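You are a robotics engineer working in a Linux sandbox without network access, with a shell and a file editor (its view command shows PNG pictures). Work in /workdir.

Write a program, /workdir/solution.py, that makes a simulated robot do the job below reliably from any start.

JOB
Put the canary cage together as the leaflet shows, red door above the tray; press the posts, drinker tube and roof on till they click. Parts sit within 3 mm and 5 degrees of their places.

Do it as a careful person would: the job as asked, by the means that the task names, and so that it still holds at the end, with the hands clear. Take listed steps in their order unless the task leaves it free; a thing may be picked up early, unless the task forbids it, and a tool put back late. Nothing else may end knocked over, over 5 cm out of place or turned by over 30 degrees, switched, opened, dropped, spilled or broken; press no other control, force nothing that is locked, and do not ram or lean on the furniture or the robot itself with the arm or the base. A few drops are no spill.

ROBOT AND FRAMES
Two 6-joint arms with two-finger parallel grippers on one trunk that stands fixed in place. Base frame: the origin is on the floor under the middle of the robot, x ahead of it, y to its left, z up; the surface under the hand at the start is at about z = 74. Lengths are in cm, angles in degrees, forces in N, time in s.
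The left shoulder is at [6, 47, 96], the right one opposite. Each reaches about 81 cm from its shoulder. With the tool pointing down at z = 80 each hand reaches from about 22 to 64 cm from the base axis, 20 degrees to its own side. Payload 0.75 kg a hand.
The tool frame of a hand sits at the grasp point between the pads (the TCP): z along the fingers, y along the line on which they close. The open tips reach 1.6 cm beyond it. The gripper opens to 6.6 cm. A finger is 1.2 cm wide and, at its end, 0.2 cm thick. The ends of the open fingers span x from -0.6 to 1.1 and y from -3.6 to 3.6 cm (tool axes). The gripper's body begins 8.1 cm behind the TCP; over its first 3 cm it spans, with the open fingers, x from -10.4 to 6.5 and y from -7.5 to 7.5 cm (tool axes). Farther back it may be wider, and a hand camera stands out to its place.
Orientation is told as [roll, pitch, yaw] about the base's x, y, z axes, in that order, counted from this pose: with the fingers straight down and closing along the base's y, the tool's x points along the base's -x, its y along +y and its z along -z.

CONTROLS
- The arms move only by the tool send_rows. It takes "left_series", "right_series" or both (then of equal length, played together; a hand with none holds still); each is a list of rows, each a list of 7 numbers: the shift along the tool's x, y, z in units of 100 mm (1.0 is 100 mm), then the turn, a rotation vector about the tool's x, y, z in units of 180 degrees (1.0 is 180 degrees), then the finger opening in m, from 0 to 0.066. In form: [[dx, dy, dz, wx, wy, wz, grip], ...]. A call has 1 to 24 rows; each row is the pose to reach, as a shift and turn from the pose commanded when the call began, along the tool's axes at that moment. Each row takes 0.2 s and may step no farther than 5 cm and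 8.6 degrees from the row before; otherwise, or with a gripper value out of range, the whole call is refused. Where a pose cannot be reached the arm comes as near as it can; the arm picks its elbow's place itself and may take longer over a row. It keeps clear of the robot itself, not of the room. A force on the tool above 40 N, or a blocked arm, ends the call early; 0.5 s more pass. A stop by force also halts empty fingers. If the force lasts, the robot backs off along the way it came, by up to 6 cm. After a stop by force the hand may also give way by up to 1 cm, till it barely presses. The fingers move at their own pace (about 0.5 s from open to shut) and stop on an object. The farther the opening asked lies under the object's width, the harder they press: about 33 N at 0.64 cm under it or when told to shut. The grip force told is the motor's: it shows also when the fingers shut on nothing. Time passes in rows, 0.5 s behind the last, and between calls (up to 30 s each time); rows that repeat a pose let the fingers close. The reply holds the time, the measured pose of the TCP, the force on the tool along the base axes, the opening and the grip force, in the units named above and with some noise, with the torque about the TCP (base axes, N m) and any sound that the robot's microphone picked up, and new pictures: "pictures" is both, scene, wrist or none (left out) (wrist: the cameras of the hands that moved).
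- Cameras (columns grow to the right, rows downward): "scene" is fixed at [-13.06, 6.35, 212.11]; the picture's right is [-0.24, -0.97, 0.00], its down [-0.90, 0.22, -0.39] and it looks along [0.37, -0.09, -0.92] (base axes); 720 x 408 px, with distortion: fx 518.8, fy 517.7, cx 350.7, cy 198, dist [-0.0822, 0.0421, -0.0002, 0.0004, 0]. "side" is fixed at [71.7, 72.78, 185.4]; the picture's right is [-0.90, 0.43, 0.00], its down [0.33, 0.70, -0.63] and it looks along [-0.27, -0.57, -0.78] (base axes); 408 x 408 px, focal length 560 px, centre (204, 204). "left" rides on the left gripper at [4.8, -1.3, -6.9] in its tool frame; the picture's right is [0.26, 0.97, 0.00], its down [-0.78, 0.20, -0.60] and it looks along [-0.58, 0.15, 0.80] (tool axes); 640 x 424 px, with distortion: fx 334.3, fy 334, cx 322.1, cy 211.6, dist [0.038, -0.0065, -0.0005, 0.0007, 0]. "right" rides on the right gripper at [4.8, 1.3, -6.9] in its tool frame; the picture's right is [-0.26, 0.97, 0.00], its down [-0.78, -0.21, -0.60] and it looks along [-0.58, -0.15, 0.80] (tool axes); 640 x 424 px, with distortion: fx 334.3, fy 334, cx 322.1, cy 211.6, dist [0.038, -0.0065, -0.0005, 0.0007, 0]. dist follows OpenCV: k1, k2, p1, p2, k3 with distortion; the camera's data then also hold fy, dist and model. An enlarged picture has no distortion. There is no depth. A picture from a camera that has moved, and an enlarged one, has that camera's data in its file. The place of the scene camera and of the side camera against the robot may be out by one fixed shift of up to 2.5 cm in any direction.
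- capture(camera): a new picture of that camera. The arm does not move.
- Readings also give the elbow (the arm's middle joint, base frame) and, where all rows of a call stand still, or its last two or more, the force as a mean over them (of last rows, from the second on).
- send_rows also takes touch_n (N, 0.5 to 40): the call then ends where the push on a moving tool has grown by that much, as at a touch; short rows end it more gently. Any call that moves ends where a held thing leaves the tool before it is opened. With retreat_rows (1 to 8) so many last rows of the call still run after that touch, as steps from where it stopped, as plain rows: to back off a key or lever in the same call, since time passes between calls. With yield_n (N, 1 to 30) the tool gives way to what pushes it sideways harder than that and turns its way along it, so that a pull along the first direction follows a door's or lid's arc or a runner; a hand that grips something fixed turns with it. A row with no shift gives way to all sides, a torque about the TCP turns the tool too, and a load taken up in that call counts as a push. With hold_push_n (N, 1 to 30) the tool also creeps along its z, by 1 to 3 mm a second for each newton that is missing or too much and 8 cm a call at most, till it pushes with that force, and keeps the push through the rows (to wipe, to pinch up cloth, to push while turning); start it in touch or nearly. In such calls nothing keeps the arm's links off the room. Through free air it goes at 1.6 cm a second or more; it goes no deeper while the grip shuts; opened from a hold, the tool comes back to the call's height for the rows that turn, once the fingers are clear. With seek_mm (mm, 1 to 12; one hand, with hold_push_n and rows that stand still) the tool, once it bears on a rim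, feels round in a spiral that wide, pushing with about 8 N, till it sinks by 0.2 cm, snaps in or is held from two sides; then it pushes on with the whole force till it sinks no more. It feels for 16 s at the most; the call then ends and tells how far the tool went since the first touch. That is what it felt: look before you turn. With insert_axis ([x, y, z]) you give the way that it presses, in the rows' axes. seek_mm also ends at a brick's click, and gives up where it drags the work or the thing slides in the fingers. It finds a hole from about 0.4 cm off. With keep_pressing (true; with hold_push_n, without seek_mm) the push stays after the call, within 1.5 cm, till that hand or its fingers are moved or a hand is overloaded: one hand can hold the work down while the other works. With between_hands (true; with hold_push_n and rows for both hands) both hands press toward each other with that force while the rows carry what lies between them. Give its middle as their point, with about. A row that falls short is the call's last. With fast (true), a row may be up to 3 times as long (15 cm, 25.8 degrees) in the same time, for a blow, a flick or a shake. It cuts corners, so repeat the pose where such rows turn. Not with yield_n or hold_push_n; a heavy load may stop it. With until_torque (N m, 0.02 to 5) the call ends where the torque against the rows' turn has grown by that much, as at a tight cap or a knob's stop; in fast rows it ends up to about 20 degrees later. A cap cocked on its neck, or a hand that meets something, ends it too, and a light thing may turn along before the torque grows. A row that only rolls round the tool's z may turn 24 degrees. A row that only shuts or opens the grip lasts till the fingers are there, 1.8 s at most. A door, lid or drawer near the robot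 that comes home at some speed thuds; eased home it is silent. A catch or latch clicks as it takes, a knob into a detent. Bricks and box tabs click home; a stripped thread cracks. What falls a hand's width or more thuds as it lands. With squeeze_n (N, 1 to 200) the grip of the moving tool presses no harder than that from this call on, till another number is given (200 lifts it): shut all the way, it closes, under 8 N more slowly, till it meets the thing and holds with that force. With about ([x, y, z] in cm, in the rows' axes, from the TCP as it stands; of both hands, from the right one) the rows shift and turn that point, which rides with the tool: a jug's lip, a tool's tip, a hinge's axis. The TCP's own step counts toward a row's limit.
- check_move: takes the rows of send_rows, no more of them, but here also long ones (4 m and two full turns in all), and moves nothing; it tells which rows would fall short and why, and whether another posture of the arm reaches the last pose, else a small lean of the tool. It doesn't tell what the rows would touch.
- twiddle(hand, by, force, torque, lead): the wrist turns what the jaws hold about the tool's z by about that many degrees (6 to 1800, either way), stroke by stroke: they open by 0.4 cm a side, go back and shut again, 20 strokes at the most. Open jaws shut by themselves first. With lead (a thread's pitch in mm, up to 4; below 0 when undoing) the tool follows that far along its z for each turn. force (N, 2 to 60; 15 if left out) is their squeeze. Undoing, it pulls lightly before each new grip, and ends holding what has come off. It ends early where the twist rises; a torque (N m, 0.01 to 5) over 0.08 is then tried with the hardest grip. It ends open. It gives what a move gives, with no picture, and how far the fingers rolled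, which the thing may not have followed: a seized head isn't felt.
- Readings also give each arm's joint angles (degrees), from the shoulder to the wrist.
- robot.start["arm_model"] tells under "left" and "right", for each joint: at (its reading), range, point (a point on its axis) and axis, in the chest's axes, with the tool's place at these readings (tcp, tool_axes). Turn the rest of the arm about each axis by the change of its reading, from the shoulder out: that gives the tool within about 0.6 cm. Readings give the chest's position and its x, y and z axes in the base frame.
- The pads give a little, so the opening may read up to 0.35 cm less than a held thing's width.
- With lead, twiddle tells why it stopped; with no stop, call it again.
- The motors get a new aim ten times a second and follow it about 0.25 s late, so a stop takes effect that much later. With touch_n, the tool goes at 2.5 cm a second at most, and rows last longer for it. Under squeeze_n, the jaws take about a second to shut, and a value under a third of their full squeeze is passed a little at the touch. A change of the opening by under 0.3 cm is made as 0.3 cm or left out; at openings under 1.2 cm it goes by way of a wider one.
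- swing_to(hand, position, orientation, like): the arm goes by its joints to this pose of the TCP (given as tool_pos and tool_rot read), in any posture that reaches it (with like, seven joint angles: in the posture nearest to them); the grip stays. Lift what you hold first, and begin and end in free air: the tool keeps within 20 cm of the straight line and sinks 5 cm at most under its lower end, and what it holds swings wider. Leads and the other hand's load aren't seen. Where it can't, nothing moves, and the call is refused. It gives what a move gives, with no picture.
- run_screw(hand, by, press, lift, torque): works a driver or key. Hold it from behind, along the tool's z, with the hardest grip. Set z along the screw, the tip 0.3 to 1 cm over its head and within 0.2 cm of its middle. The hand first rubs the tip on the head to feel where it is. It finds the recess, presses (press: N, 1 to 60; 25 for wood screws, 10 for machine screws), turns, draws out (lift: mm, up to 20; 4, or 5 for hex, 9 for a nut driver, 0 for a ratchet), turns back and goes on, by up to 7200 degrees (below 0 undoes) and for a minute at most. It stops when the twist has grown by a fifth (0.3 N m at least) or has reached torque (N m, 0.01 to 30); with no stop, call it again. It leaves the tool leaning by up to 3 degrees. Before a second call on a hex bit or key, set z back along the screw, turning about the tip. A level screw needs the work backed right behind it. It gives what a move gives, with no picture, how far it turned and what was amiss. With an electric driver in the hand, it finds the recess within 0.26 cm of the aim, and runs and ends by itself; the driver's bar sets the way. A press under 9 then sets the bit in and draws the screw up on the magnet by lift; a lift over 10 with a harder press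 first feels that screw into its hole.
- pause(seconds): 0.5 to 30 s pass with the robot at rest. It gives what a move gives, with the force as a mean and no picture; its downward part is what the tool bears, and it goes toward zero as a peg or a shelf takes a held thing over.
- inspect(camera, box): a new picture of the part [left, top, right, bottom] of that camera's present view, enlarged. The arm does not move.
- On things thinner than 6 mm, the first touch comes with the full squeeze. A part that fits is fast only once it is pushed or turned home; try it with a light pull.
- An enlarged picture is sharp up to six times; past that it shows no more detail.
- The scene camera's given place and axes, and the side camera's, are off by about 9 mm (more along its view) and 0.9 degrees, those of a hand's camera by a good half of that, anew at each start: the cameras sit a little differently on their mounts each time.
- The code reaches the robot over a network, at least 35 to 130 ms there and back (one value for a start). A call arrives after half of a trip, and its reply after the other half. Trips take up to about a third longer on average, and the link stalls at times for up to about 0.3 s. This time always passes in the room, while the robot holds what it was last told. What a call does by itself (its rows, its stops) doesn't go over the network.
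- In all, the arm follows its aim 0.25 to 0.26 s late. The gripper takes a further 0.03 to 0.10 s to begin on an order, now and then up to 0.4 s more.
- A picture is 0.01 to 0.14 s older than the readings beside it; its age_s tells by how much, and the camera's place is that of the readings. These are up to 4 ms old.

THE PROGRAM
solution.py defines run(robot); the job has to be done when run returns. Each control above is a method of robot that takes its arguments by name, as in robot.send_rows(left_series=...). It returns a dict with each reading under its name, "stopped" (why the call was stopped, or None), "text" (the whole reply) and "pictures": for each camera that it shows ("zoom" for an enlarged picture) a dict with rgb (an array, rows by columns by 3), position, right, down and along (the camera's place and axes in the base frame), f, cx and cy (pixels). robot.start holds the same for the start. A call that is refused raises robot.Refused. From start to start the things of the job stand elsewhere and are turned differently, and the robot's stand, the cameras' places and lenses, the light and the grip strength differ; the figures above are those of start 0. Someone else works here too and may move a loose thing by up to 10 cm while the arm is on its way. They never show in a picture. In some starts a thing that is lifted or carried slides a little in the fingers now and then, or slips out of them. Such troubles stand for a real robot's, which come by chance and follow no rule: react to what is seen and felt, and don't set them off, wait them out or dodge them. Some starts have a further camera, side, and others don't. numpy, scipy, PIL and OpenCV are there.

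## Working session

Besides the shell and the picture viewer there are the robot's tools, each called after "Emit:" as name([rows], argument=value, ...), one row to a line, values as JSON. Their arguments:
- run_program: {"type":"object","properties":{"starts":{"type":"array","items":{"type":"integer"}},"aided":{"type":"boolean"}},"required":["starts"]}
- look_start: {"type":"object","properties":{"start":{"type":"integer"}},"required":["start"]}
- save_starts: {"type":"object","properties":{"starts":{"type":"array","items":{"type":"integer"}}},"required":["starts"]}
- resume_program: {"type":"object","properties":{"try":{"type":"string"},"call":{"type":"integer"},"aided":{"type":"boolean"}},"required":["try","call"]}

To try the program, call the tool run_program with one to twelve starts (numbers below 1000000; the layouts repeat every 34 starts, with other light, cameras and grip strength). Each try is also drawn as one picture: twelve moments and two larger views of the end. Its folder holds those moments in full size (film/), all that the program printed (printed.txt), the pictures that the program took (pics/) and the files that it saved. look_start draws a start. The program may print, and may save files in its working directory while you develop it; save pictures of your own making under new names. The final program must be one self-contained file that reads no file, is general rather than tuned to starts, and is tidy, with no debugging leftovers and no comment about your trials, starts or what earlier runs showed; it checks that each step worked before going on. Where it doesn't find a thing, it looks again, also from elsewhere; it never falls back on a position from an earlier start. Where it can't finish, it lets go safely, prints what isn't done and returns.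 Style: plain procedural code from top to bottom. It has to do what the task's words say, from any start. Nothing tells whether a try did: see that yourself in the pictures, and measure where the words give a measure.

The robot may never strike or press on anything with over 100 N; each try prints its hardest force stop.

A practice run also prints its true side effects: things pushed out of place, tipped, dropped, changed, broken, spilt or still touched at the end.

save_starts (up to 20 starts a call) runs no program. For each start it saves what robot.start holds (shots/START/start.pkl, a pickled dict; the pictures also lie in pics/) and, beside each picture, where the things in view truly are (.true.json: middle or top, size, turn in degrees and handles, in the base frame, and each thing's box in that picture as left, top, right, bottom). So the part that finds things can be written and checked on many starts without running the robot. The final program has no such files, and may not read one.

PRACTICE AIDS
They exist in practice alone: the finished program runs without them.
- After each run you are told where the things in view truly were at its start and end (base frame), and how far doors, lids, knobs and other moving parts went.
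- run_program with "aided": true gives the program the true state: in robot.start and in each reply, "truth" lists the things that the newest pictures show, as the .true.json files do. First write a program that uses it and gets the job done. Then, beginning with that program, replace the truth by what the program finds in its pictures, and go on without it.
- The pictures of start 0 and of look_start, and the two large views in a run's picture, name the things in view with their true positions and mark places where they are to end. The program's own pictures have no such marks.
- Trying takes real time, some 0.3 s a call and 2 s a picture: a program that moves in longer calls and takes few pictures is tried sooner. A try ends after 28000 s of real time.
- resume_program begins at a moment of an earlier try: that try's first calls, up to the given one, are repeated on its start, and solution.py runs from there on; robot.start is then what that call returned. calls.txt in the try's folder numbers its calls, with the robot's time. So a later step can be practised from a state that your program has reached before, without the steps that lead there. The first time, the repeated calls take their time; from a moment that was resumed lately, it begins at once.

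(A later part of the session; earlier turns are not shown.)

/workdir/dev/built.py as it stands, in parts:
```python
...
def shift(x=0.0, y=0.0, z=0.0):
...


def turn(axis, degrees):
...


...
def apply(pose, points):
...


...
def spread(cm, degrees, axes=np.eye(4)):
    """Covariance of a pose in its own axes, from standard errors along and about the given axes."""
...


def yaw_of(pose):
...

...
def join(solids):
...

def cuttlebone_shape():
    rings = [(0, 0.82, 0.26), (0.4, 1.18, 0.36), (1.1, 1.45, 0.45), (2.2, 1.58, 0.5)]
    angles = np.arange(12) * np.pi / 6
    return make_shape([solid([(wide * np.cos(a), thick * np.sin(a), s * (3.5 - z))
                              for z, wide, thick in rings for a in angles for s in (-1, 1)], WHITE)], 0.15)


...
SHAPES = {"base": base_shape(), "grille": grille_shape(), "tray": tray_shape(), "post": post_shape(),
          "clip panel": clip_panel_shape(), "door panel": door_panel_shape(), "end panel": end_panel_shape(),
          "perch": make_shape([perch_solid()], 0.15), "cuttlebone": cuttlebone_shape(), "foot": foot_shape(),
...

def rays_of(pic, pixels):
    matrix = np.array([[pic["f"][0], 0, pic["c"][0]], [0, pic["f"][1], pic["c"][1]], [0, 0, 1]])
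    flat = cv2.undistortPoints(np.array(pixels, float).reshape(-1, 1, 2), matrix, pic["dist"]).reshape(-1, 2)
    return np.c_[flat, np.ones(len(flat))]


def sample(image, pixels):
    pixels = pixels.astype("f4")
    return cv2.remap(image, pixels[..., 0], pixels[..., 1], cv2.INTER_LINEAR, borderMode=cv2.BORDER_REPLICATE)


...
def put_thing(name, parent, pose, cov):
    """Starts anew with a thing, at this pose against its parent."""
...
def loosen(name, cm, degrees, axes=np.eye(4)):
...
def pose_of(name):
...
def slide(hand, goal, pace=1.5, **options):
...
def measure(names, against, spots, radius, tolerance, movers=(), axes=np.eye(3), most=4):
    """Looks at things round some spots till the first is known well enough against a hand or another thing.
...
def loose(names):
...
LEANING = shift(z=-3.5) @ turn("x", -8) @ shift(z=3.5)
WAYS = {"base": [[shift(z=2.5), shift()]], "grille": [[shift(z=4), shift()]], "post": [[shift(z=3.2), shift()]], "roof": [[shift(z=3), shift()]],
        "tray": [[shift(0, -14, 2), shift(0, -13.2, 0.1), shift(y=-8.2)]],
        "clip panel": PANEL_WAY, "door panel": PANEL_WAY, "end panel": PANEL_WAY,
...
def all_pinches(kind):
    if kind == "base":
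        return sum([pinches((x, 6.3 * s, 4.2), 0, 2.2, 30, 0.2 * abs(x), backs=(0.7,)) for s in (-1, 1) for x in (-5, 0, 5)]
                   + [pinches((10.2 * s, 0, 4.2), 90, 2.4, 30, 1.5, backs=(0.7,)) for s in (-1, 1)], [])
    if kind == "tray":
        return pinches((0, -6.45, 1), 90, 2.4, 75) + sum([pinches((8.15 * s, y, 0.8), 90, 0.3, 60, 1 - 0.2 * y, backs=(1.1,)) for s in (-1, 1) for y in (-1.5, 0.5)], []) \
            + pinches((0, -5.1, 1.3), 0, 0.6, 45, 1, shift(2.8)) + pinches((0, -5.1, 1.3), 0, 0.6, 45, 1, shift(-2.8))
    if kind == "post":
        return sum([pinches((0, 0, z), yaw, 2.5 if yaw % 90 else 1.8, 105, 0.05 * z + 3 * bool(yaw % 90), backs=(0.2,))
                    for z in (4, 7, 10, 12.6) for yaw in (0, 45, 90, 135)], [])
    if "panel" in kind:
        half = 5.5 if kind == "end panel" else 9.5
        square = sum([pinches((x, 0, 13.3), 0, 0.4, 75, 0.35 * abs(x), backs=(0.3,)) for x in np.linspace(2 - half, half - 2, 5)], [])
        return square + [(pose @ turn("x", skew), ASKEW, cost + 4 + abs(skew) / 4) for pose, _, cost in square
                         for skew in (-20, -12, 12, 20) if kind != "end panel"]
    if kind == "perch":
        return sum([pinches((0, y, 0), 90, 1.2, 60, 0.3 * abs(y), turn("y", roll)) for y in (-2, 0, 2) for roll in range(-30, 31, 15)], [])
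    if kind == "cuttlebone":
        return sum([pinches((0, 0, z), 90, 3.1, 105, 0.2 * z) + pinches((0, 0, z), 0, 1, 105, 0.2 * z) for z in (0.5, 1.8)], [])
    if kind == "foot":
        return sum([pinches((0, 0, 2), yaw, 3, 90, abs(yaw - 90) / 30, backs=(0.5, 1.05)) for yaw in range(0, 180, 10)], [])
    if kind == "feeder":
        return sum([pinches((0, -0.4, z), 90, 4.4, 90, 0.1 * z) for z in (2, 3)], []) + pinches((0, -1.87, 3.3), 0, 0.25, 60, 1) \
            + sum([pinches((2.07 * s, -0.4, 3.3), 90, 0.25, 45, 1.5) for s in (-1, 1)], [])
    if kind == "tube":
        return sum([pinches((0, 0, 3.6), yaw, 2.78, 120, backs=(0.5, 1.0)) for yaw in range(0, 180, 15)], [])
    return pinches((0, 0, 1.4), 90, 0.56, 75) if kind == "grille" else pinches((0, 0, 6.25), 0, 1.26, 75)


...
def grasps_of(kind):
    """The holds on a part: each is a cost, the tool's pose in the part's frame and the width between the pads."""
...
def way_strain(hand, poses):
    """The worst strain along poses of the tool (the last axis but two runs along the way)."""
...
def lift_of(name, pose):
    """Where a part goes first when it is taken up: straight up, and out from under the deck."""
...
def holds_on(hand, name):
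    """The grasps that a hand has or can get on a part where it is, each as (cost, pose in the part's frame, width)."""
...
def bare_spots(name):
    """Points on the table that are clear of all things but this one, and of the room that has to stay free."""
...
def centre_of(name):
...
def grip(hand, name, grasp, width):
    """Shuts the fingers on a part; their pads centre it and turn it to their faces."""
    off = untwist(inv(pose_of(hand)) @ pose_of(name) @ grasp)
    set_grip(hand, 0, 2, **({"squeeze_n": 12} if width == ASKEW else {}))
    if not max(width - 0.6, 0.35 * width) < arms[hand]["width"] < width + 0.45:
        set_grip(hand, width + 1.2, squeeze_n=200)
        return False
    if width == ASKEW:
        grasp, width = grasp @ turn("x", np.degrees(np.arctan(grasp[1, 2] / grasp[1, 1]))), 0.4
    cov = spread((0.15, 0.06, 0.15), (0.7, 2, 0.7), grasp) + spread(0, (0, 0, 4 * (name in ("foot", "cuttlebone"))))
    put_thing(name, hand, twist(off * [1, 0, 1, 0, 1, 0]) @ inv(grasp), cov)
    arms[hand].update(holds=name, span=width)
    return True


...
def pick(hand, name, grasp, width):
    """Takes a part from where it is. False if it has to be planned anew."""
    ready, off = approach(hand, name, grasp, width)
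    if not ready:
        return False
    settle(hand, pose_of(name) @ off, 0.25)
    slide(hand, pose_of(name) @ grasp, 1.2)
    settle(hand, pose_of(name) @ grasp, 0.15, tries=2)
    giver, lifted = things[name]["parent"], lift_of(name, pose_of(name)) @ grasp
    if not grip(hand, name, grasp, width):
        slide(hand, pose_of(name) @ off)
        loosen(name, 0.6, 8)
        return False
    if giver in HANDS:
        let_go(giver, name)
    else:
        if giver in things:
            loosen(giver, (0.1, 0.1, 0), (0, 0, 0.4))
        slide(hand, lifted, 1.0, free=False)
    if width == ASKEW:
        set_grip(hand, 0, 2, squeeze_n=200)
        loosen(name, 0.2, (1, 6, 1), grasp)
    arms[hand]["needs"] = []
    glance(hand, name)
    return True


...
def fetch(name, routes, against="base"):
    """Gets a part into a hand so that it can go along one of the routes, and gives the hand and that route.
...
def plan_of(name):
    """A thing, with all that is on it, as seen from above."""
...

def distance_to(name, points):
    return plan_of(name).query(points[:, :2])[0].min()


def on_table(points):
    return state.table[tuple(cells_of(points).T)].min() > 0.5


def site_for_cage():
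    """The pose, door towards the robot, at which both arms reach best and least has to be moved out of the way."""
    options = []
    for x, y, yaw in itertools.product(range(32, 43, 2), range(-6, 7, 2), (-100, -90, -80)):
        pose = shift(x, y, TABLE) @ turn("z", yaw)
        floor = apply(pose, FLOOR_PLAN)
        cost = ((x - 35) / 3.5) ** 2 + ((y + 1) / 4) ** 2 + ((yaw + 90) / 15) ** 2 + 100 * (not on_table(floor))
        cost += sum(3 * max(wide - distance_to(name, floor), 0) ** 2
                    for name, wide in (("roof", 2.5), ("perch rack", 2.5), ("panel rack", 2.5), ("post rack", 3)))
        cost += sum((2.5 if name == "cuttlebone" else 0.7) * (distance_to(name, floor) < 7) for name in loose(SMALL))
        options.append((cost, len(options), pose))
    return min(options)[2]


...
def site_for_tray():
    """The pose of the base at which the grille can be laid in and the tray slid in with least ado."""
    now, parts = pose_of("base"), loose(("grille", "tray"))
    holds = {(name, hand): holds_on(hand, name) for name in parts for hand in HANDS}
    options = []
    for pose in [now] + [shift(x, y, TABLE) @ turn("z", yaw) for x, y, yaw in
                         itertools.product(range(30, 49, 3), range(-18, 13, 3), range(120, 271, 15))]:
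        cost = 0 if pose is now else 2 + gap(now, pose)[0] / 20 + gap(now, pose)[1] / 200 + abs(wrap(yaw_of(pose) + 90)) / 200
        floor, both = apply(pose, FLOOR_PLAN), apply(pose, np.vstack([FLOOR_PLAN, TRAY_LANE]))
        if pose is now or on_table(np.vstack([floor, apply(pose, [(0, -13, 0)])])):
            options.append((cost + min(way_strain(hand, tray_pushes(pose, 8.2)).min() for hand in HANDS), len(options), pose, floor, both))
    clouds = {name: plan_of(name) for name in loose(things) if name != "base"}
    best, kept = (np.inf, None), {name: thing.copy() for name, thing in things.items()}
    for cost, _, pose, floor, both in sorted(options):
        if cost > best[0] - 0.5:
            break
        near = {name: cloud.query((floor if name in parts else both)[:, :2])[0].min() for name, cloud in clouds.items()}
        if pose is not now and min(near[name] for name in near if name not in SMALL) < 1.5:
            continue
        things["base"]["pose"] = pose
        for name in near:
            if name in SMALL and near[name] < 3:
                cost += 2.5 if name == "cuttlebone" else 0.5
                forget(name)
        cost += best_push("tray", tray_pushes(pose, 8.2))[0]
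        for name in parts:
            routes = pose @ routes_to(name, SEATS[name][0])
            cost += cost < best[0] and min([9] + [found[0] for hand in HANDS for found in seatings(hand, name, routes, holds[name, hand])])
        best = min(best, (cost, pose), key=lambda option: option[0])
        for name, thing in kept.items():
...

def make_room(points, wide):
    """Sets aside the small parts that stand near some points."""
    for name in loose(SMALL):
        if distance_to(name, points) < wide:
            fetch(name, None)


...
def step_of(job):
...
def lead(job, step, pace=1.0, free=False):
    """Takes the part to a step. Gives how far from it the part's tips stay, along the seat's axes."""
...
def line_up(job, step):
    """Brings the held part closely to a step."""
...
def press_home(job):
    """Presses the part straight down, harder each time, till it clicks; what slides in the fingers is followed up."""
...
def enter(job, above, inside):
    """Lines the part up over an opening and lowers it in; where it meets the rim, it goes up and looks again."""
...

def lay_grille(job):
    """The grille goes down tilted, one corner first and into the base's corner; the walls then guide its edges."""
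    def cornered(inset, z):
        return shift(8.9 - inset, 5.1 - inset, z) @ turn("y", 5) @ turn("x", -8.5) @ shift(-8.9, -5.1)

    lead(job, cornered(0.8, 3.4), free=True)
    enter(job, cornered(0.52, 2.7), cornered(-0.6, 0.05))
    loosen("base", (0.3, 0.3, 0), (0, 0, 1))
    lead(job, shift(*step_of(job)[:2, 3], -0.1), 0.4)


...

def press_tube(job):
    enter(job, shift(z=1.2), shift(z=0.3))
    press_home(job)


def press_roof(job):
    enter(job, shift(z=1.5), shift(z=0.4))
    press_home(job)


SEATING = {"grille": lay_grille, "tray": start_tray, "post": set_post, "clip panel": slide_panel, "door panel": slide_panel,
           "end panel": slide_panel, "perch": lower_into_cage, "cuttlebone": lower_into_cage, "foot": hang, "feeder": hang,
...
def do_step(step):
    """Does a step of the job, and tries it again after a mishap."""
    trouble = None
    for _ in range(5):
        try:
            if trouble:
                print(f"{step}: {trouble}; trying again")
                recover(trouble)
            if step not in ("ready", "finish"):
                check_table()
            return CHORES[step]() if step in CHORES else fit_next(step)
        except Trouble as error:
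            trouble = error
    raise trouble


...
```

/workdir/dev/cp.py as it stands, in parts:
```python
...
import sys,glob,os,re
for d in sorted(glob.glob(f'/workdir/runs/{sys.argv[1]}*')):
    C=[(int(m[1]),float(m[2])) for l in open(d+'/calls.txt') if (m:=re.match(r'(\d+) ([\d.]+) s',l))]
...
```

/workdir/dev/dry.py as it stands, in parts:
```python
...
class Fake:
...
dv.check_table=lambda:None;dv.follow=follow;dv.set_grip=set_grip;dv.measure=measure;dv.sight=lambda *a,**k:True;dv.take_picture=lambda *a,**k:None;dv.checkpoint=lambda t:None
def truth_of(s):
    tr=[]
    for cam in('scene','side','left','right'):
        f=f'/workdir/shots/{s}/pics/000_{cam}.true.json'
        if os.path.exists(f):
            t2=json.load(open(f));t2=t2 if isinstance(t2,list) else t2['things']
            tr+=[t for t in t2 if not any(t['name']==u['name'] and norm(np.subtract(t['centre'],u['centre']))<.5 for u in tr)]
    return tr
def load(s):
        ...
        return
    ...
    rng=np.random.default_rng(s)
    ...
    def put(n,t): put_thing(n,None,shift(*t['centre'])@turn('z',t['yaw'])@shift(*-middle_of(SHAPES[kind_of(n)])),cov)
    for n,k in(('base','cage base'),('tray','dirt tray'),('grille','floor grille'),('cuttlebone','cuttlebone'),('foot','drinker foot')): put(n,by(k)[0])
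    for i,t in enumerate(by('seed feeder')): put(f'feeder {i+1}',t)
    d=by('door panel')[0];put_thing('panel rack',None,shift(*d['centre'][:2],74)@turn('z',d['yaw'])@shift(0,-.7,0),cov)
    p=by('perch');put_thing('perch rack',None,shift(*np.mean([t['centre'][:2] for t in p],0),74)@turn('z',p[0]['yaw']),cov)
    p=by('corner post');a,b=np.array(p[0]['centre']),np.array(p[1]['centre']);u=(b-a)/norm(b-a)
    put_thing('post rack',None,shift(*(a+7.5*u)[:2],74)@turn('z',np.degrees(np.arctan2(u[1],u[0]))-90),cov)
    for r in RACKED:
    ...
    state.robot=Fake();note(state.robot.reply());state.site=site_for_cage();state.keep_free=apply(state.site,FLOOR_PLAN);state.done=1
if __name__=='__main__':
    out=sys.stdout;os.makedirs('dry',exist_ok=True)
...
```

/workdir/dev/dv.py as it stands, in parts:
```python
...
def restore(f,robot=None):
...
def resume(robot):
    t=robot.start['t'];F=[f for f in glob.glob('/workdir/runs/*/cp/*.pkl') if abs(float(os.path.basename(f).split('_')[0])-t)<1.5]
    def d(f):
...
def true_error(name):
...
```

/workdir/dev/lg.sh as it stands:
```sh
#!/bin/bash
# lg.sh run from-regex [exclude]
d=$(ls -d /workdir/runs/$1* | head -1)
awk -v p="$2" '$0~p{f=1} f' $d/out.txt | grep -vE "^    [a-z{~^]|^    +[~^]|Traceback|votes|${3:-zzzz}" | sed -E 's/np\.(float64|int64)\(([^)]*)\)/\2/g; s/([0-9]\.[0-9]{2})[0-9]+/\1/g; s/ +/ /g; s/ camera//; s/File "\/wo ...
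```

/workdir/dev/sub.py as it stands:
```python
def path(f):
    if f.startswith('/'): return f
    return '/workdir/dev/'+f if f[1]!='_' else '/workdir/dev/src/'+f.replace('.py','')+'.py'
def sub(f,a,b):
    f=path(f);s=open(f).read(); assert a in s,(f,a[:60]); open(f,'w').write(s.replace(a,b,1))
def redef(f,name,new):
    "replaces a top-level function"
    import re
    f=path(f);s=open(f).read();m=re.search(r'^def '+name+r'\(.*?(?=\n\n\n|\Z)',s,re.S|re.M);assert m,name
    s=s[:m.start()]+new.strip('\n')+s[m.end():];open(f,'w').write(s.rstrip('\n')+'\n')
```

```bash
cd /workdir/dev; cat > fin.py <<'E'
"fin.py run: true end places against the base, from the last checkpoint's truth"
import sys,glob,pickle,numpy as np
NOM={'floor grille':[(0,0,77.7)],'dirt tray':[(0,-2.4,75.35)],'corner post':[(x,y,85.35) for x in(-10,10) for y in(-6,6)],'clip panel':[(0,5.25,85.55)],'door panel':[(0,-5.6,85.55)],
'end panel':[(10,0,85.55),(-10,0,85.55)],'perch':[(4.5,0,85.6),(-4.5,0,85.6)],'cuttlebone':[(0,5.2,86.85)],'drinker foot':[(7.17,-6.7,82.8)],'seed feeder':[(11.45,0,81.9),(-11.45,0,81.9)]}
def report(tr):
    b=[t for t in tr if t['name']=='cage base'][0];a=np.radians(b['yaw']);R=np.array([[np.cos(a),-np.sin(a),0],[np.sin(a),np.cos(a),0],[0,0,1]]);out=[]
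    for t in tr:
        if t['name'] not in NOM: continue
        p=(np.array(t['centre'])-[*b['centre'][:2],0])@R;e=min((p-n for n in NOM[t['name']]),key=np.linalg.norm)
        y=(t['yaw']-b['yaw']+45)%90-45
        out.append('%s %.2f/%.0f/%d'%(t['name'].split()[-1][:4],np.linalg.norm(e),y,t.get('tilt',0)))
    return ' '.join(out)
if __name__=='__main__':
  for d in sorted(glob.glob(f'/workdir/runs/{sys.argv[1]}*')):
    F=sorted(glob.glob(d+'/cp/*.pkl'))
    if F:
        D=pickle.load(open(F[-1],'rb'));print(d.split('/')[-1],F[-1].split('_')[-1],report(D['truth']) if D['truth'] and 's22' in F[-1] else '')
E
python fin.py 026; ls ../runs/026_start2; cat dry_a.txt dry_b.txt
```

```text
026_start0 trouble.pkl 
026_start1 trouble.pkl 
026_start2 s22.pkl tray 0.12/0/0 gril 0.14/0/0 pane 0.05/0/1 pane 0.07/0/0 pane 0.14/0/0 pane 0.14/0/0 perc 0.13/0/1 perc 0.02/0/0 cutt 0.11/0/0 feed 0.30/0/2 feed 0.11/0/2 foot 0.09/0/2 post 0.17/1/0 post 0.11/0/0 post 0.13/1/0
026_start4 trouble.pkl 
026_start5 s22.pkl tray 0.13/0/0 gril 0.10/0/0 pane 0.11/0/0 pane 0.12/0/0 pane 0.14/0/0 pane 0.09/0/0 perc 0.18/1/0 perc 0.12/1/30 cutt 0.14/0/2 feed 0.05/0/1 feed 0.11/0/1 foot 0.25/0/2 post 0.09/1/0 post 0.06/1/0 post 0.06/0/0
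026_start6 s22.pkl tray 0.15/0/0 gril 0.14/0/0 pane 0.11/0/0 pane 0.13/0/0 pane 0.17/0/0 pane 0.06/0/0 perc 0.13/0/0 perc 0.10/0/0 cutt 0.16/0/0 feed 0.05/0/1 feed 0.11/0/1 foot 0.19/0/2 post 0.06/-1/0 post 0.06/-1/0 post 0.06/0/0
calls.txt
cp
film
film.png
out.txt
ov
pics
printed.txt
solution.py
st
```

```bash
cd /workdir/dev; for s in 2 5 6; do ./lg.sh 026_start$s "STEP 16" "settle|sight|errors|plan|checkpoint|wider" | sed -n '1,/STEP 19/p' | cut -c1-130 | grep -E "lead|seated|measure"; done; cat dry_a.txt dry_b.txt
```

```text
1035.9 measure foot doubt 0.12 {'foot': []}
1058.0 measure foot doubt 0.12 {'foot': []}
1069.4 measure foot doubt 0.06 {'foot': [True], 'base': [True]}
1074.5 lead [ 0. -3.5 1.5] miss [0.38 0.17 0.17] force [ 0.8 -8.3 -1.6] width 2.81 ERR [-0.05 0.02 -0.05] tilt 0
1077.7 lead [0. 0. 1.5] miss [-0.19 0.17 0.07] force [-2.5 8.6 1. ] width 2.81 ERR [-0.08 0. -0.03] tilt 0
1079.5 lead [ 0. 0. -0.1] miss [-0.02 0.09 0.22] force [ 0.5 -0.5 1.8] width 2.81 ERR [-0.01 0.03 -0.08] tilt 0
1082.1 measure foot doubt 0.12 {'foot': [True], 'base': [True]}
1082.1 seated? foot [True] off 0.15 [-0.03 0.1 -0.05 2.12 -0.34 -0.1 ] ERR [-0.02 -0.02 -0.01] tilt 2
1098.0 measure feeder 2 doubt 0.14 {'feeder 2': []}
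1116.5 measure feeder 2 doubt 0.07 {'feeder 2': [], 'base': []}
1118.7 lead [ 0. -2.3 1.7] miss [ 0.01 0.12 -0.03] force [-5.3 -2.2 2. ] width 4.29 ERR [-0.07 0.06 -0.14] tilt 1
1121.3 lead [0. 0. 1.7] miss [ 0.03 -0. -0.05] force [-3.7 -3.9 1.8] width 4.29 ERR [-0.05 0.01 -0.16] tilt 1
1123.1 lead [ 0. 0. -0.1] miss [-0.21 -0.01 0. ] force [-0.9 0.2 2.4] width 4.29 ERR [-0.04 -0.04 -0.11] tilt 1
1125.7 measure feeder 2 doubt 0.12 {'feeder 2': [True], 'base': [True]}
1125.7 seated? feeder 2 [True] off 0.31 [-0.19 0.08 -0.18 1.4 -0.16 -0.17] ERR [-0.07 -0.01 -0.19] tilt 1
1138.2 measure feeder 1 doubt 0.11 {'feeder 1': []}
1147.7 measure feeder 1 doubt 0.07 {'feeder 1': [], 'base': []}
1149.7 lead [-0. -2.3 1.7] miss [0.1 0.11 0.04] force [-0.3 -0.6 1.8] width 4.29 ERR [ 0.08 0.08 -0.16] tilt 0
1152.3 lead [0. 0. 1.7] miss [ 0.23 -0.15 -0.36] force [-3.5 3.4 -0.1] width 4.29 ERR [ 0.01 0.1 -0.15] tilt 0
1153.9 lead [ 0. 0. -0.1] miss [ 0.18 -0.04 -0.02] force [-2.4 2.2 4.9] width 4.29 ERR [ 0.03 0.04 -0.11] tilt 0
1156.6 measure feeder 1 doubt 0.11 {'feeder 1': [True], 'base': [True]}
1156.6 seated? feeder 1 [True] off 0.33 [ 0.2 0.13 -0.15 2.09 -0.03 0.09] ERR [ 0.02 0.02 -0.14] tilt 2
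 944.7 measure foot doubt 0.13 {'foot': []}
 960.9 measure foot doubt 0.07 {'foot': [True], 'base': [True]}
 965.9 lead [ 0. -3.5 1.5] miss [ 0.17 0.02 -0.22] force [ 1. -10.3 -1.5] width 2.83 ERR [ 0. 0.12 -0.01] tilt 0
 969.9 lead [0. 0. 1.5] miss [-0.24 0.09 -0.02] force [-2.6 8.9 0.2] width 2.83 ERR [ 0.04 0.1 -0.02] tilt 0
 971.7 lead [ 0. 0. -0.1] miss [-0.05 0.12 0.11] force [-0.2 8.7 2.3] width 2.83 ERR [0.04 0.02 0.01] tilt 0
 974.1 measure foot doubt 0.12 {'foot': [True], 'base': [True]}
 974.1 seated? foot [True] off 0.16 [-0.05 0.12 -0.04 2.2 -0.03 -0. ] ERR [0.03 0.04 0. ] tilt 2
 989.4 measure feeder 1 doubt 0.11 {'feeder 1': []}
1009.3 measure feeder 1 doubt 0.12 {'feeder 1': []}
1021.7 measure feeder 1 doubt 0.08 {'feeder 1': [], 'base': []}
1023.9 lead [-0. -2.3 1.7] miss [-0.02 0.13 0.03] force [-3.7 2.4 0. ] width 4.28 ERR [0.19 0.01 0.04] tilt 1
1026.5 lead [0. 0. 1.7] miss [ 0.02 -0.09 -0.1 ] force [-3.7 4.3 0.3] width 4.28 ERR [0.16 0.04 0.01] tilt 0
1028.3 lead [ 0. 0. -0.1] miss [0.02 0.06 0.17] force [-0.3 0.1 2. ] width 4.28 ERR [ 0.11 0.03 -0.02] tilt 0
1030.9 measure feeder 1 doubt 0.11 {'feeder 1': [True], 'base': [True]}
1030.9 seated? feeder 1 [True] off 0.24 [ 0.05 0.14 -0.12 1.78 0.11 0.05] ERR [ 0.13 0.01 -0.11] tilt 1
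1041.8 measure feeder 2 doubt 0.13 {'feeder 2': []}
1051.6 measure feeder 2 doubt 0.08 {'feeder 2': [], 'base': []}
1053.6 lead [ 0. -2.3 1.7] miss [ 0.16 0.08 -0.15] force [-1.6 -0.6 -3.6] width 4.28 ERR [-0.13 0.11 -0.06] tilt 0
1057.2 lead [0. 0. 1.7] miss [-0.14 -0.15 0.17] force [-3.5 -3.8 1.2] width 4.28 ERR [-0.09 0.02 -0.04] tilt 0
1059.3 lead [ 0. 0. -0.1] miss [0.01 0. 0.41] force [-0.4 -0.2 3.2] width 4.28 ERR [-0.05 0.07 -0.01] tilt 1
1061.9 measure feeder 2 doubt 0.11 {'feeder 2': [True], 'base': [True]}
1061.9 seated? feeder 2 [True] off 0.23 [ 0. 0.13 -0.11 1.54 -0.27 -0.25] ERR [-0.12 0.06 -0.13] tilt 1
1022.5 measure foot doubt 0.13 {'foot': []}
1035.5 measure foot doubt 0.05 {'foot': [True], 'base': [True]}
1040.6 lead [ 0. -3.5 1.5] miss [-0.05 0.14 0.02] force [-1.3 9.1 0.5] width 2.86 ERR [-0.02 -0.13 0.01] tilt 0
1044.9 lead [0. 0. 1.5] miss [ 0.25 -0.1 -0.06] force [-3.4 9.2 1.1] width 2.86 ERR [ 0.05 -0.07 0.03] tilt 0
1046.7 lead [ 0. 0. -0.1] miss [0.08 0.03 0.13] force [-2.6 3.1 5.5] width 2.86 ERR [-0.03 -0.04 0.01] tilt 1
1050.2 measure foot doubt 0.12 {'foot': [True], 'base': [True]}
1050.2 seated? foot [True] off 0.14 [ 0.02 0.07 -0.06 2.09 -0.34 0.2 ] ERR [-0.08 -0.06 -0.03] tilt 2
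1064.6 measure feeder 1 doubt 0.05 {'feeder 1': [True]}
1081.6 measure feeder 1 doubt 0.07 {'feeder 1': [], 'base': []}
1083.4 lead [ 0. -2.3 1.7] miss [0.16 0.03 0.13] force [-2.2 -1.6 1.5] width 4.29 ERR [-0.08 -0.22 -0.07] tilt 1
1086.0 lead [0. 0. 1.7] miss [-0.01 -0.17 -0.17] force [-2.1 -2.6 1.7] width 4.29 ERR [-0.07 -0.12 -0.07] tilt 1
1087.8 lead [ 0. 0. -0.1] miss [-0.02 0.02 -0.01] force [-1.9 -2. 4.7] width 4.29 ERR [-0.07 -0.13 -0.12] tilt 1
1090.5 measure feeder 1 doubt 0.12 {'feeder 1': [True], 'base': [True]}
1090.5 seated? feeder 1 [True] off 0.17 [-0.03 0.03 -0.11 1.04 -0.12 -0.14] ERR [-0.04 -0.15 -0.12] tilt 1
1104.6 measure feeder 2 doubt 0.11 {'feeder 2': []}
1127.7 measure feeder 2 doubt 0.12 {'feeder 2': []}
1139.9 measure feeder 2 doubt 0.08 {'feeder 2': [], 'base': []}
1142.0 lead [-0. -2.3 1.7] miss [-0. -0.11 -0.16] force [ 4.8 -3.4 -3.3] width 4.29 ERR [ 0.14 0.13 -0.06] tilt 0
1144.9 lead [0. 0. 1.7] miss [-0.08 0.14 0.12] force [-2.7 3.9 0.9] width 4.29 ERR [ 0.2 0.14 -0.08] tilt 0
1146.9 lead [ 0. 0. -0.1] miss [-0.1 0.07 0.09] force [ 0.4 -0.8 2.4] width 4.29 ERR [ 0.12 0.15 -0.01] tilt 0
1149.6 measure feeder 2 doubt 0.11 {'feeder 2': [True], 'base': [True]}
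1149.6 seated? feeder 2 [True] off 0.23 [-0. 0.15 -0.1 1.86 0.05 0.16] ERR [ 0.14 0.06 -0.09] tilt 1
```

```bash
cd /workdir/dev; cat > t2.py <<'E'
import glob,pickle,numpy as np
from fin import NOM
for s in (2,5,6):
  for tag in ('s19','s20','s22'):
    tr=pickle.load(open(glob.glob(f'/workdir/runs/026_start{s}/cp/*_{tag}.pkl')[0],'rb'))['truth']
    b=[t for t in tr if t['name']=='cage base'][0];a=np.radians(b['yaw']);R=np.array([[np.cos(a),-np.sin(a),0],[np.sin(a),np.cos(a),0],[0,0,1]])
    print(s,tag,b['centre'],b['yaw'],[(t['name'][-4:],np.round((np.array(t['centre'])-[*b['centre'][:2],0])@R,2).tolist()) for t in tr if t['name'][:4] in('drin','seed','cutt','dirt')])
print([t for t in tr if t['name'][:4]=='drin'])
E
python t2.py; cat dry_a.txt dry_b.txt
```

```text
2 s19 [33.8, 2.5, 76.3] -89.0 [('tray', [-0.04, -2.5, 75.4]), ('bone', [-0.01, 5.1, 86.9]), ('eder', [-11.41, -0.3, 81.9]), ('eder', [11.5, -0.1, 81.9]), ('foot', [7.29, -6.63, 82.8])]
2 s20 [33.8, 2.5, 76.3] -89.0 [('tray', [-0.04, -2.5, 75.4]), ('bone', [-0.01, 5.1, 86.9]), ('eder', [-11.41, -0.3, 81.9]), ('eder', [11.5, -0.1, 81.9]), ('foot', [7.09, -6.62, 82.8])]
2 s22 [33.8, 2.4, 76.3] -89.0 [('tray', [-0.04, -2.5, 75.4]), ('bone', [-0.01, 5.1, 86.9]), ('eder', [-11.41, -0.3, 81.9]), ('eder', [11.5, -0.1, 81.9]), ('foot', [7.08, -6.72, 82.8])]
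5 s19 [33.9, -1.8, 76.3] -91.0 [('tray', [-0.06, -2.5, 75.4]), ('bone', [-0.19, 5.1, 86.9]), ('eder', [11.5, 0.0, 81.9]), ('eder', [-11.5, -0.1, 81.9]), ('foot', [7.12, -6.68, 82.8])]
5 s20 [33.9, -1.8, 76.3] -91.0 [('tray', [-0.06, -2.5, 75.4]), ('bone', [-0.19, 5.1, 86.9]), ('eder', [11.5, 0.0, 81.9]), ('eder', [-11.5, -0.1, 81.9]), ('foot', [7.42, -6.67, 82.8])]
5 s22 [33.9, -1.8, 76.3] -91.0 [('tray', [-0.06, -2.5, 75.4]), ('bone', [-0.09, 5.1, 86.9]), ('eder', [11.5, 0.0, 81.9]), ('eder', [-11.5, -0.1, 81.9]), ('foot', [7.42, -6.67, 82.8])]
6 s19 [34.4, -2.0, 76.3] -89.0 [('tray', [-0.04, -2.4, 75.4]), ('bone', [-0.11, 5.1, 86.9]), ('eder', [11.5, -0.0, 81.9]), ('eder', [-11.5, 0.0, 81.9]), ('foot', [7.18, -6.73, 82.8])]
6 s20 [34.4, -2.0, 76.3] -89.0 [('tray', [-0.14, -2.4, 75.4]), ('bone', [-0.11, 5.2, 86.9]), ('eder', [11.5, -0.0, 81.9]), ('eder', [-11.5, 0.0, 81.9]), ('foot', [6.98, -6.72, 82.8])]
6 s22 [34.3, -2.2, 76.3] -89.0 [('tray', [-0.14, -2.4, 75.4]), ('bone', [-0.11, 5.1, 86.9]), ('eder', [11.5, -0.0, 81.9]), ('eder', [-11.5, -0.1, 81.9]), ('foot', [6.98, -6.72, 82.8])]
[{'name': 'drinker foot', 'centre': [27.7, -9.3, 82.8], 'size': [3.0, 5.3, 4.2], 'yaw': -89.0, 'tilt': 2, 'foot_top_z': [80.6, 85.0]}]
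```

```bash
cd /workdir/dev; cat > e.py <<'E'
from sub import *
redef('l_seat','hang','''def centre(hand, name, seat):
    """Moves a held part that hangs in a window sideways, to the window's middle."""
    axis = (pose_of("base") @ seat)[:3, 0]
    loosen(name, 0.12, 0.5)
    measure([name, "base"], "base", [centre_of(name)], 7, 0.05, [OTHER[hand]], axis[None], 3)
    for _ in range(4):
        off = (centre_of(name) - (pose_of("base") @ seat)[:3, 3]) @ axis
        log("  centre", name, "%.2f" % off, true_error(name))
        if abs(off) < 0.06:
            return
        slide(hand, shift(*-off * axis) @ pose_of(hand), 0.3, free=False)


def hang(job):
    line_up(job, job.way[0])
    lead(job, job.way[1], 0.4)
    lead(job, shift(z=0.05), 0.3)
    centre(job.hand, job.name, job.seat)
''')
redef('l_seat','press_tube','''def press_tube(job):
    """The press shifts the foot in its window, so the tube then brings it back to the middle."""
    enter(job, shift(z=1.2), shift(z=0.3))
    press_home(job)
    put_thing("foot", job.hand, inv(pose_of(job.hand)) @ pose_of("foot"), spread(0.2, 2))
    try:
        slide(job.hand, shift(z=0.3) @ pose_of(job.hand), 0.3, free=False)
        centre(job.hand, "foot", SEATS["foot"][0])
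    finally:
        put_thing("foot", "base", SEATS["foot"][0], spread(0.2, 2))
''')
s=open(path('c_vision')).read();a=s.index('def rays_of');b=s.index('def sample(');open(path('c_vision'),'w').write(s[:a]+s[b:])
E
python e.py; grep -n rays_of *.py | head -3; sleep 240; cat dry_a.txt dry_b.txt
```

```text
built.py:432:def rays_of(pic, pixels):
e.py:32:s=open(path('c_vision')).read();a=s.index('def rays_of');b=s.index('def sample(');open(path('c_vision'),'w').write(s[:a]+s[b:])
m_tube.py:10:    k=1+np.argmax(st[1:,4]*np.exp(-norm(ce[1:]-pic['size']/2,axis=1)/100));eye=inv(v[1]);r=eye[:3,:3]@rays_of(pic,ce[k])[0];p=eye[:3,3]+r*(75.3-eye[2,3])/r[2]
0 cpu 218 t 733 grips 26 []
4 cpu 161 t 760 grips 27 []
25 cpu 146 t 765 grips 28 []
23 cpu 162 t 741 grips 27 []
```

```bash
cd /workdir/dev; sleep 570; cat dry_a.txt dry_b.txt
```

```text
0 cpu 218 t 733 grips 26 []
4 cpu 161 t 760 grips 27 []
1 cpu 148 t 688 grips 26 []
12 cpu 168 t 715 grips 26 []
13 cpu 115 t 29 grips 1 ["1 tray site: the arms can't bring the tube to its place"]
25 cpu 146 t 765 grips 28 []
23 cpu 162 t 741 grips 27 []
22 cpu 184 t 736 grips 27 []
32 cpu 173 t 691 grips 26 []
28 cpu 153 t 689 grips 25 []
```

```bash
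cd /workdir/dev; head -12 dry/13.txt | cut -c1-200; cat > t2.py <<'E'
from dry import *
restore('dry/13_f.pkl');state.robot=Fake()
n='tube';print(pose_of(n)[:3,3])
for h in HANDS:
    every=grasps_of('tube');P=pose_of(n);G=np.array([g[1] for g in every])
    print(h,(way_strain(h,np.stack([P@G,lift_of(n,P)@G],1))<np.inf).sum(),[round(x[0],1) for x in holds_on(h,n)])
print(len(bare_spots(n)))
print({o:round(distance_to(o,apply(P,SHAPES[n]['cloud'])),1) for o in loose(things)})
E
python t2.py
```

```text
   0.0 STEP 1 tray site cpu 2
   0.0 tray site cost 7.988850730507961
   0.0 tray site [33. -6. 74.] 165.0 cage site [32. -2. 74.] -90.0
   0.0 plan foot {'cost': np.float64(3.299330261490098), 'hand': 'left', 'hold': 0.2, 'stop': array([37. , 46.6, 74. ]), 'new hold': 0.2}
   6.6    settle left 0.000
   8.2    settle left 0.000
   9.7 grip left foot width 3.00 of 3.00 off [ 0.  0.  0. -0.  0.  0.]
  11.1 plan foot {'cost': np.float64(3.0520149422948895), 'hand': 'left', 'hold': 0.0, 'stop': array([37. , 46.6, 74. ]), 'new hold': 0.2}
  24.4 plan tube {'cost': inf}
tray site: the arms can't bring the tube to its place; trying again
  28.8 tray site cost 7.48885073050796
  28.8 tray site [33. -6. 74.] 165.0 cage site [32. -2. 74.] -90.0
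[45.75 17.53 75.39]
left 96 []
right 0 []
128
{'base': np.float64(11.5), 'roof': np.float64(32.0), 'post rack': np.float64(4.4), 'tray': np.float64(16.1), 'panel rack': np.float64(1.5), 'grille': np.float64(40.8), 'feeder 1': np.float64(66.5), 'feeder 2': np.float64(58.2), 'foot': np.float64(27.9), 'perch rack': np.float64(32.5), 'tube': np.float64(0.0), 'cuttlebone': np.float64(28.2)}
```

```bash
cd /workdir/dev; cat > e.py <<'E'
from sub import *
sub('k_sites','''def site_for_cage():
    """The pose, door towards the robot, at which both arms reach best and least has to be moved out of the way."""
    options = []
''','''def movable():
    """The small parts on the table that a hand can get at."""
    return [name for name in loose(SMALL) if any(holds_on(hand, name) for hand in HANDS)]


def site_for_cage():
    """The pose, door towards the robot, at which both arms reach best and least has to be moved out of the way."""
    options, small = [], movable()
    clouds = {name: plan_of(name) for name in loose(things) if name not in ("base", "grille", "tray")}
''')
sub('k_sites','''        cost += sum(3 * max(wide - distance_to(name, floor), 0) ** 2
                    for name, wide in (("roof", 2.5), ("perch rack", 2.5), ("panel rack", 2.5), ("post rack", 3)))
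        cost += sum((2.5 if name == "cuttlebone" else 0.7) * (distance_to(name, floor) < 7) for name in loose(SMALL))
''','''        for name, cloud in clouds.items():
            near = cloud.query(floor[:, :2])[0].min()
            if name in small:
                cost += (2.5 if name == "cuttlebone" else 0.7) * (near < 7)
            else:
                cost += 3 * max((3 if name == "post rack" else 2.5) - near, 0) ** 2
''')
sub('k_sites','''    now, parts = pose_of("base"), loose(("grille", "tray"))
''','''    now, parts, small = pose_of("base"), loose(("grille", "tray")), movable()
''')
sub('k_sites','for name in near if name not in SMALL) < 1.5','for name in near if name not in small) < 1.5')
sub('k_sites','            if name in SMALL and near[name] < 3:','            if name in small and near[name] < 3:')
redef('k_sites','make_room','''def make_room(points, wide):
    """Sets aside the small parts that stand near some points."""
    for name in movable():
        if plan_of(name).query(points[:, :2])[0].min() < wide:
            fetch(name, None)
''')
s=open(path('k_sites')).read();a=s.index('def distance_to');b=s.index('def on_table');open(path('k_sites'),'w').write(s[:a]+s[b:])
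sub('dry.py','def truth_of(s)','def distance_to(name,points): return plan_of(name).query(points[:,:2])[0].min()\ndef truth_of(s)')
sub('m_run','        except Trouble as error:\n            trouble = error','        except (Trouble, state.robot.Refused) as error:\n            trouble = error')
E
python e.py; sleep 500; cat dry_a.txt dry_b.txt
```

```text
0 cpu 218 t 733 grips 26 []
4 cpu 161 t 760 grips 27 []
1 cpu 148 t 688 grips 26 []
12 cpu 168 t 715 grips 26 []
13 cpu 115 t 29 grips 1 ["1 tray site: the arms can't bring the tube to its place"]
14 cpu 173 t 696 grips 26 []
15 cpu 151 t 676 grips 26 []
16 cpu 115 t 737 grips 27 []
17 cpu 136 t 710 grips 25 []
25 cpu 146 t 765 grips 28 []
23 cpu 162 t 741 grips 27 []
22 cpu 184 t 736 grips 27 []
32 cpu 173 t 691 grips 26 []
28 cpu 153 t 689 grips 25 []
24 cpu 157 t 699 grips 26 []
26 cpu 149 t 741 grips 27 []
27 cpu 91 t 29 grips 1 ["1 tray site: the arms can't bring the tube to its place"]
29 cpu 173 t 790 grips 29 []
30 cpu 31 t 101 grips 4 ["2 grille: the left arm can't follow the line"]
31 cpu 53 t 0 grips 0 ["1 tray site: the arms can't bring the foot to its place"]
```

```bash
cd /workdir/dev; sleep 575; cat dry_a.txt dry_b.txt | grep -v '\[\]$'; wc -l dry_a.txt dry_b.txt
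```

```text
13 cpu 115 t 29 grips 1 ["1 tray site: the arms can't bring the tube to its place"]
18 cpu 77 t 297 grips 12 ["9 clip panel: the arms can't bring the clip panel to its place"]
27 cpu 91 t 29 grips 1 ["1 tray site: the arms can't bring the tube to its place"]
30 cpu 31 t 101 grips 4 ["2 grille: the left arm can't follow the line"]
31 cpu 53 t 0 grips 0 ["1 tray site: the arms can't bring the foot to its place"]
  13 dry_a.txt
  15 dry_b.txt
  28 total
```

```bash
cd /workdir/dev; sleep 400; cat dry_a.txt dry_b.txt | grep -v '\[\]$'; cut -d' ' -f1 dry_a.txt dry_b.txt | tr '\n' ' '
```

```text
13 cpu 115 t 29 grips 1 ["1 tray site: the arms can't bring the tube to its place"]
18 cpu 77 t 297 grips 12 ["9 clip panel: the arms can't bring the clip panel to its place"]
27 cpu 91 t 29 grips 1 ["1 tray site: the arms can't bring the tube to its place"]
30 cpu 31 t 101 grips 4 ["2 grille: the left arm can't follow the line"]
31 cpu 53 t 0 grips 0 ["1 tray site: the arms can't bring the foot to its place"]
0 4 1 12 13 14 15 16 17 18 19 20 21 2 3 5 25 23 22 32 28 24 26 27 29 30 31 33 9 10 7 8 11 
```

```bash
cd /workdir/dev; pgrep -af dry.py; cat dry_a.txt dry_b.txt | grep -v '\[\]$'; wc -l dry_a.txt dry_b.txt; grep -n "def movable" src/k_sites.py; for s in 27 31 30; do echo == $s; grep -v settle dry/$s.txt | head -14 | cut -c1-170; done
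```

```text
13 cpu 115 t 29 grips 1 ["1 tray site: the arms can't bring the tube to its place"]
18 cpu 77 t 297 grips 12 ["9 clip panel: the arms can't bring the clip panel to its place"]
27 cpu 91 t 29 grips 1 ["1 tray site: the arms can't bring the tube to its place"]
30 cpu 31 t 101 grips 4 ["2 grille: the left arm can't follow the line"]
31 cpu 53 t 0 grips 0 ["1 tray site: the arms can't bring the foot to its place"]
  17 dry_a.txt
  17 dry_b.txt
  34 total
19:def movable():
== 27
   0.0 STEP 1 tray site cpu 2
   0.0 tray site cost 7.49899016676167
   0.0 tray site [ 42. -12.  74.] -105.0 cage site [36. -4. 74.] -90.0
   0.0 plan foot {'cost': np.float64(3.433129874234756), 'hand': 'left', 'hold': 0.5, 'stop': array([36.9, 27.8, 74. ]), 'new hold': 0.2}
   8.5 grip left foot width 3.00 of 3.00 off [-0.  0.  0. -0. -0.  0.]
   9.9 plan foot {'cost': np.float64(2.911090902493942), 'hand': 'left', 'hold': 0.0, 'stop': array([36.9, 27.8, 74. ]), 'new hold': 0.2}
  23.8 plan tube {'cost': inf}
tray site: the arms can't bring the tube to its place; trying again
  28.8 tray site cost 6.99899016676167
  28.8 tray site [ 42. -12.  74.] -105.0 cage site [36. -4. 74.] -90.0
  28.8 plan tube {'cost': inf}
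tray site: the arms can't bring the tube to its place; trying again
  28.8 tray site cost 6.99899016676167
  28.8 tray site [ 42. -12.  74.] -105.0 cage site [36. -4. 74.] -90.0
== 31
   0.0 STEP 1 tray site cpu 2
   0.0 tray site cost 5.890816100705709
   0.0 tray site [48. -3. 74.] -105.0 cage site [34. -2. 74.] -90.0
   0.0 plan foot {'cost': inf}
tray site: the arms can't bring the foot to its place; trying again
   0.0 tray site cost 5.890816100705709
   0.0 tray site [48. -3. 74.] -105.0 cage site [34. -2. 74.] -90.0
   0.0 plan foot {'cost': inf}
tray site: the arms can't bring the foot to its place; trying again
   0.0 tray site cost 5.890816100705709
   0.0 tray site [48. -3. 74.] -105.0 cage site [34. -2. 74.] -90.0
   0.0 plan foot {'cost': inf}
tray site: the arms can't bring the foot to its place; trying again
   0.0 tray site cost 5.890816100705709
== 30
   0.0 STEP 1 tray site cpu 2
   0.0 tray site cost 7.20873705926369
   0.0 tray site [42.  3. 74.] -90.00000000000001 cage site [34. -2. 74.] -90.0
   0.0 plan foot {'cost': np.float64(4.54976363509114), 'hand': 'left', 'hold': 1.4, 'stop': array([35.3, 45.1, 74. ]), 'new hold': 0.2}
   8.5 grip left foot width 3.00 of 3.00 off [ 0.  0.  0. -0. -0.  0.]
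   9.9 plan foot {'cost': np.float64(3.190292066060512), 'hand': 'left', 'hold': 0.0, 'stop': array([35.3, 45.1, 74. ]), 'new hold': 0.2}
  22.4 plan tube {'cost': np.float64(5.788333838918893), 'hand': 'left', 'hold': 0.9, 'stop': array([51.3, 48.5, 75.4]), 'new hold': 0.6}
  35.3 grip left tube width 2.78 of 2.78 off [ 0.  0. -0. -0.  0. -0.]
  36.7 plan tube {'cost': np.float64(4.930143563679179), 'hand': 'left', 'hold': 0.0, 'stop': array([51.3, 48.5, 75.4]), 'new hold': 0.6}
  51.2 plan base {'cost': np.float64(0.35), 'hand': 'left', 'hold': 0.3, 'route': np.int64(0)}
  61.3 grip left base width 2.20 of 2.20 off [ 0. -0.  0. -0.  0. -0.]
  62.7 plan base {'cost': np.float64(0.0), 'hand': 'left', 'hold': 0.0, 'route': np.int64(0)}
  69.4 STEP 2 grille cpu 28
  69.4 plan grille {'cost': np.float64(0.45), 'hand': 'left', 'hold': 0.5, 'route': np.int64(1)}
```

```bash
cd /workdir/dev; (python dry.py 13,27,31 > dry_a.txt 2>&1 &) ; grep -v settle dry/30.txt | sed -n '14,26p' | cut -c1-190; tail -14 dry/30.txt | grep File; python why.py dry/18_9.pkl "clip panel"; cat > t2.py <<'E'
from dry import *
restore('dry/18_9.pkl');state.robot=Fake()
for n in ('base','panel rack','clip panel','door panel','end panel 1','end panel 2','post rack'): print(n,pose_of(n)[:3,3],yaw_of(pose_of(n)))
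E
python t2.py
```

```text
  69.4 plan grille {'cost': np.float64(0.45), 'hand': 'left', 'hold': 0.5, 'route': np.int64(1)}
  77.3 grip left grille width 0.56 of 0.56 off [ 0.  0.  0. -0.  0.  0.]
  78.7 plan grille {'cost': np.float64(0.0), 'hand': 'left', 'hold': 0.0, 'route': np.int64(1)}
  83.9   lead [-0.7  -0.74  4.93] miss [-0. -0.  0.] force [0. 0. 0.] width 0.56 ERR [-23.41  17.02   7.51] tilt 0
  84.9   lead [-0.42 -0.46  4.23] miss [ 0. -0. -0.] force [0. 0. 0.] width 0.56 ERR [-23.13  17.3    6.81] tilt 0
grille: the left arm can't follow the line; trying again
  84.9 plan grille {'cost': np.float64(0.0), 'hand': 'left', 'hold': 0.0, 'route': np.int64(1)}
  87.9   lead [-0.7  -0.74  4.93] miss [-0. -0.  0.] force [0. 0. 0.] width 0.56 ERR [-23.41  17.02   7.51] tilt 0
  88.9   lead [-0.42 -0.46  4.23] miss [ 0. -0. -0.] force [0. 0. 0.] width 0.56 ERR [-23.13  17.3    6.81] tilt 0
grille: the left arm can't follow the line; trying again
  88.9 plan grille {'cost': np.float64(0.0), 'hand': 'left', 'hold': 0.0, 'route': np.int64(1)}
  91.9   lead [-0.7  -0.74  4.93] miss [-0. -0.  0.] force [0. 0. 0.] width 0.56 ERR [-23.41  17.02   7.51] tilt 0
  92.9   lead [-0.42 -0.46  4.23] miss [ 0. -0. -0.] force [0. 0. 0.] width 0.56 ERR [-23.13  17.3    6.81] tilt 0
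  File "/workdir/dev/src/l_seat.py", line 101, in lay_grille
  File "/workdir/dev/src/l_seat.py", line 87, in enter
  File "/workdir/dev/src/l_seat.py", line 30, in lead
  File "/workdir/dev/src/f_motion.py", line 104, in slide
seat [40.  -2.  78.6]
clip panel [66.18 13.54 74.6 ] left reach 0 holds 0 [] seat grasps 24 0.3 direct []
clip panel [66.18 13.54 74.6 ] right reach 0 holds 0 [] seat grasps 24 0.3 direct []
base [34. -2. 74.] -90.0
panel rack [62.11 16.18 74.  ] -123.00000000000001
clip panel [66.18 13.54 74.6 ] 56.99999999999999
door panel [62.11 16.18 74.6 ] -123.00000000000001
end panel 1 [61.97 24.86 74.6 ] -123.00000000000001
end panel 2 [54.12 12.78 74.6 ] -123.00000000000001
post rack [ 56.7 -13.5  74. ] -180.0
```

```bash
cd /workdir/dev; cat > e.py <<'E'
from sub import *
sub('i_plan','''WAYS = {"base": [[shift(z=2.5), shift()]], "grille": [[shift(z=4), shift()]], "post": [[shift(z=3.2), shift()]], "roof": [[shift(z=3), shift()]],
''','''CORNERED = [shift(8.9 - inset, 5.1 - inset, z) @ turn("y", 5) @ turn("x", -8.5) @ shift(-8.9, -5.1)
            for inset, z in ((0.8, 3.4), (0.52, 2.7), (-0.6, 0.05))]
WAYS = {"base": [[shift(z=2.5), shift()]], "post": [[shift(z=3.2), shift()]], "roof": [[shift(z=3), shift()]],
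        "grille": [[turn("z", flip) @ step @ turn("z", flip) for step in (*CORNERED, shift())] for flip in (0, 180)],
''')
redef('l_seat','lay_grille','''def lay_grille(job):
    """The grille goes down tilted, one corner first and into the base's corner; the walls then guide its edges."""
    enter(job, job.way[1], job.way[2])
    loosen("base", (0.3, 0.3, 0), (0, 0, 1))
    lead(job, shift(*step_of(job)[:2, 3], -0.1), 0.4)
''')
sub('i_plan','for skew in (-20, -12, 12, 20) if','for skew in (-34, -27, -20, -12, 12, 20, 27, 34) if')
sub('j_hands','''    if not max(width - 0.6, 0.35 * width) < arms[hand]["width"] < width + 0.45:''','''    if not max(width - 0.6, 0.35 * width) < arms[hand]["width"] < width + (0.9 if width == ASKEW else 0.45):''')
sub('j_hands','''        slide(hand, lifted, 1.0, free=False)''','''        slide(hand, lifted, 0.25 if width == ASKEW else 1.0, free=False)''')
E
python e.py; python why.py dry/18_9.pkl "clip panel"; python dry.py 30,18; cat dry_a.txt
```

```text
seat [40.  -2.  78.6]
clip panel [66.18 13.54 74.6 ] left reach 132 holds 8 13.1 seat grasps 24 0.3 direct 18.1
clip panel [66.18 13.54 74.6 ] right reach 0 holds 0 [] seat grasps 24 0.3 direct []
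30 cpu 146 t 712 grips 27 []
18 cpu 116 t 409 grips 16 ["12 end panel: the arms can't bring the end panel to its place"]
13 cpu 166 t 700 grips 26 []
27 cpu 24 t 33 grips 2 ['3 tray: no clear way for the right arm']
31 cpu 147 t 729 grips 27 []
```

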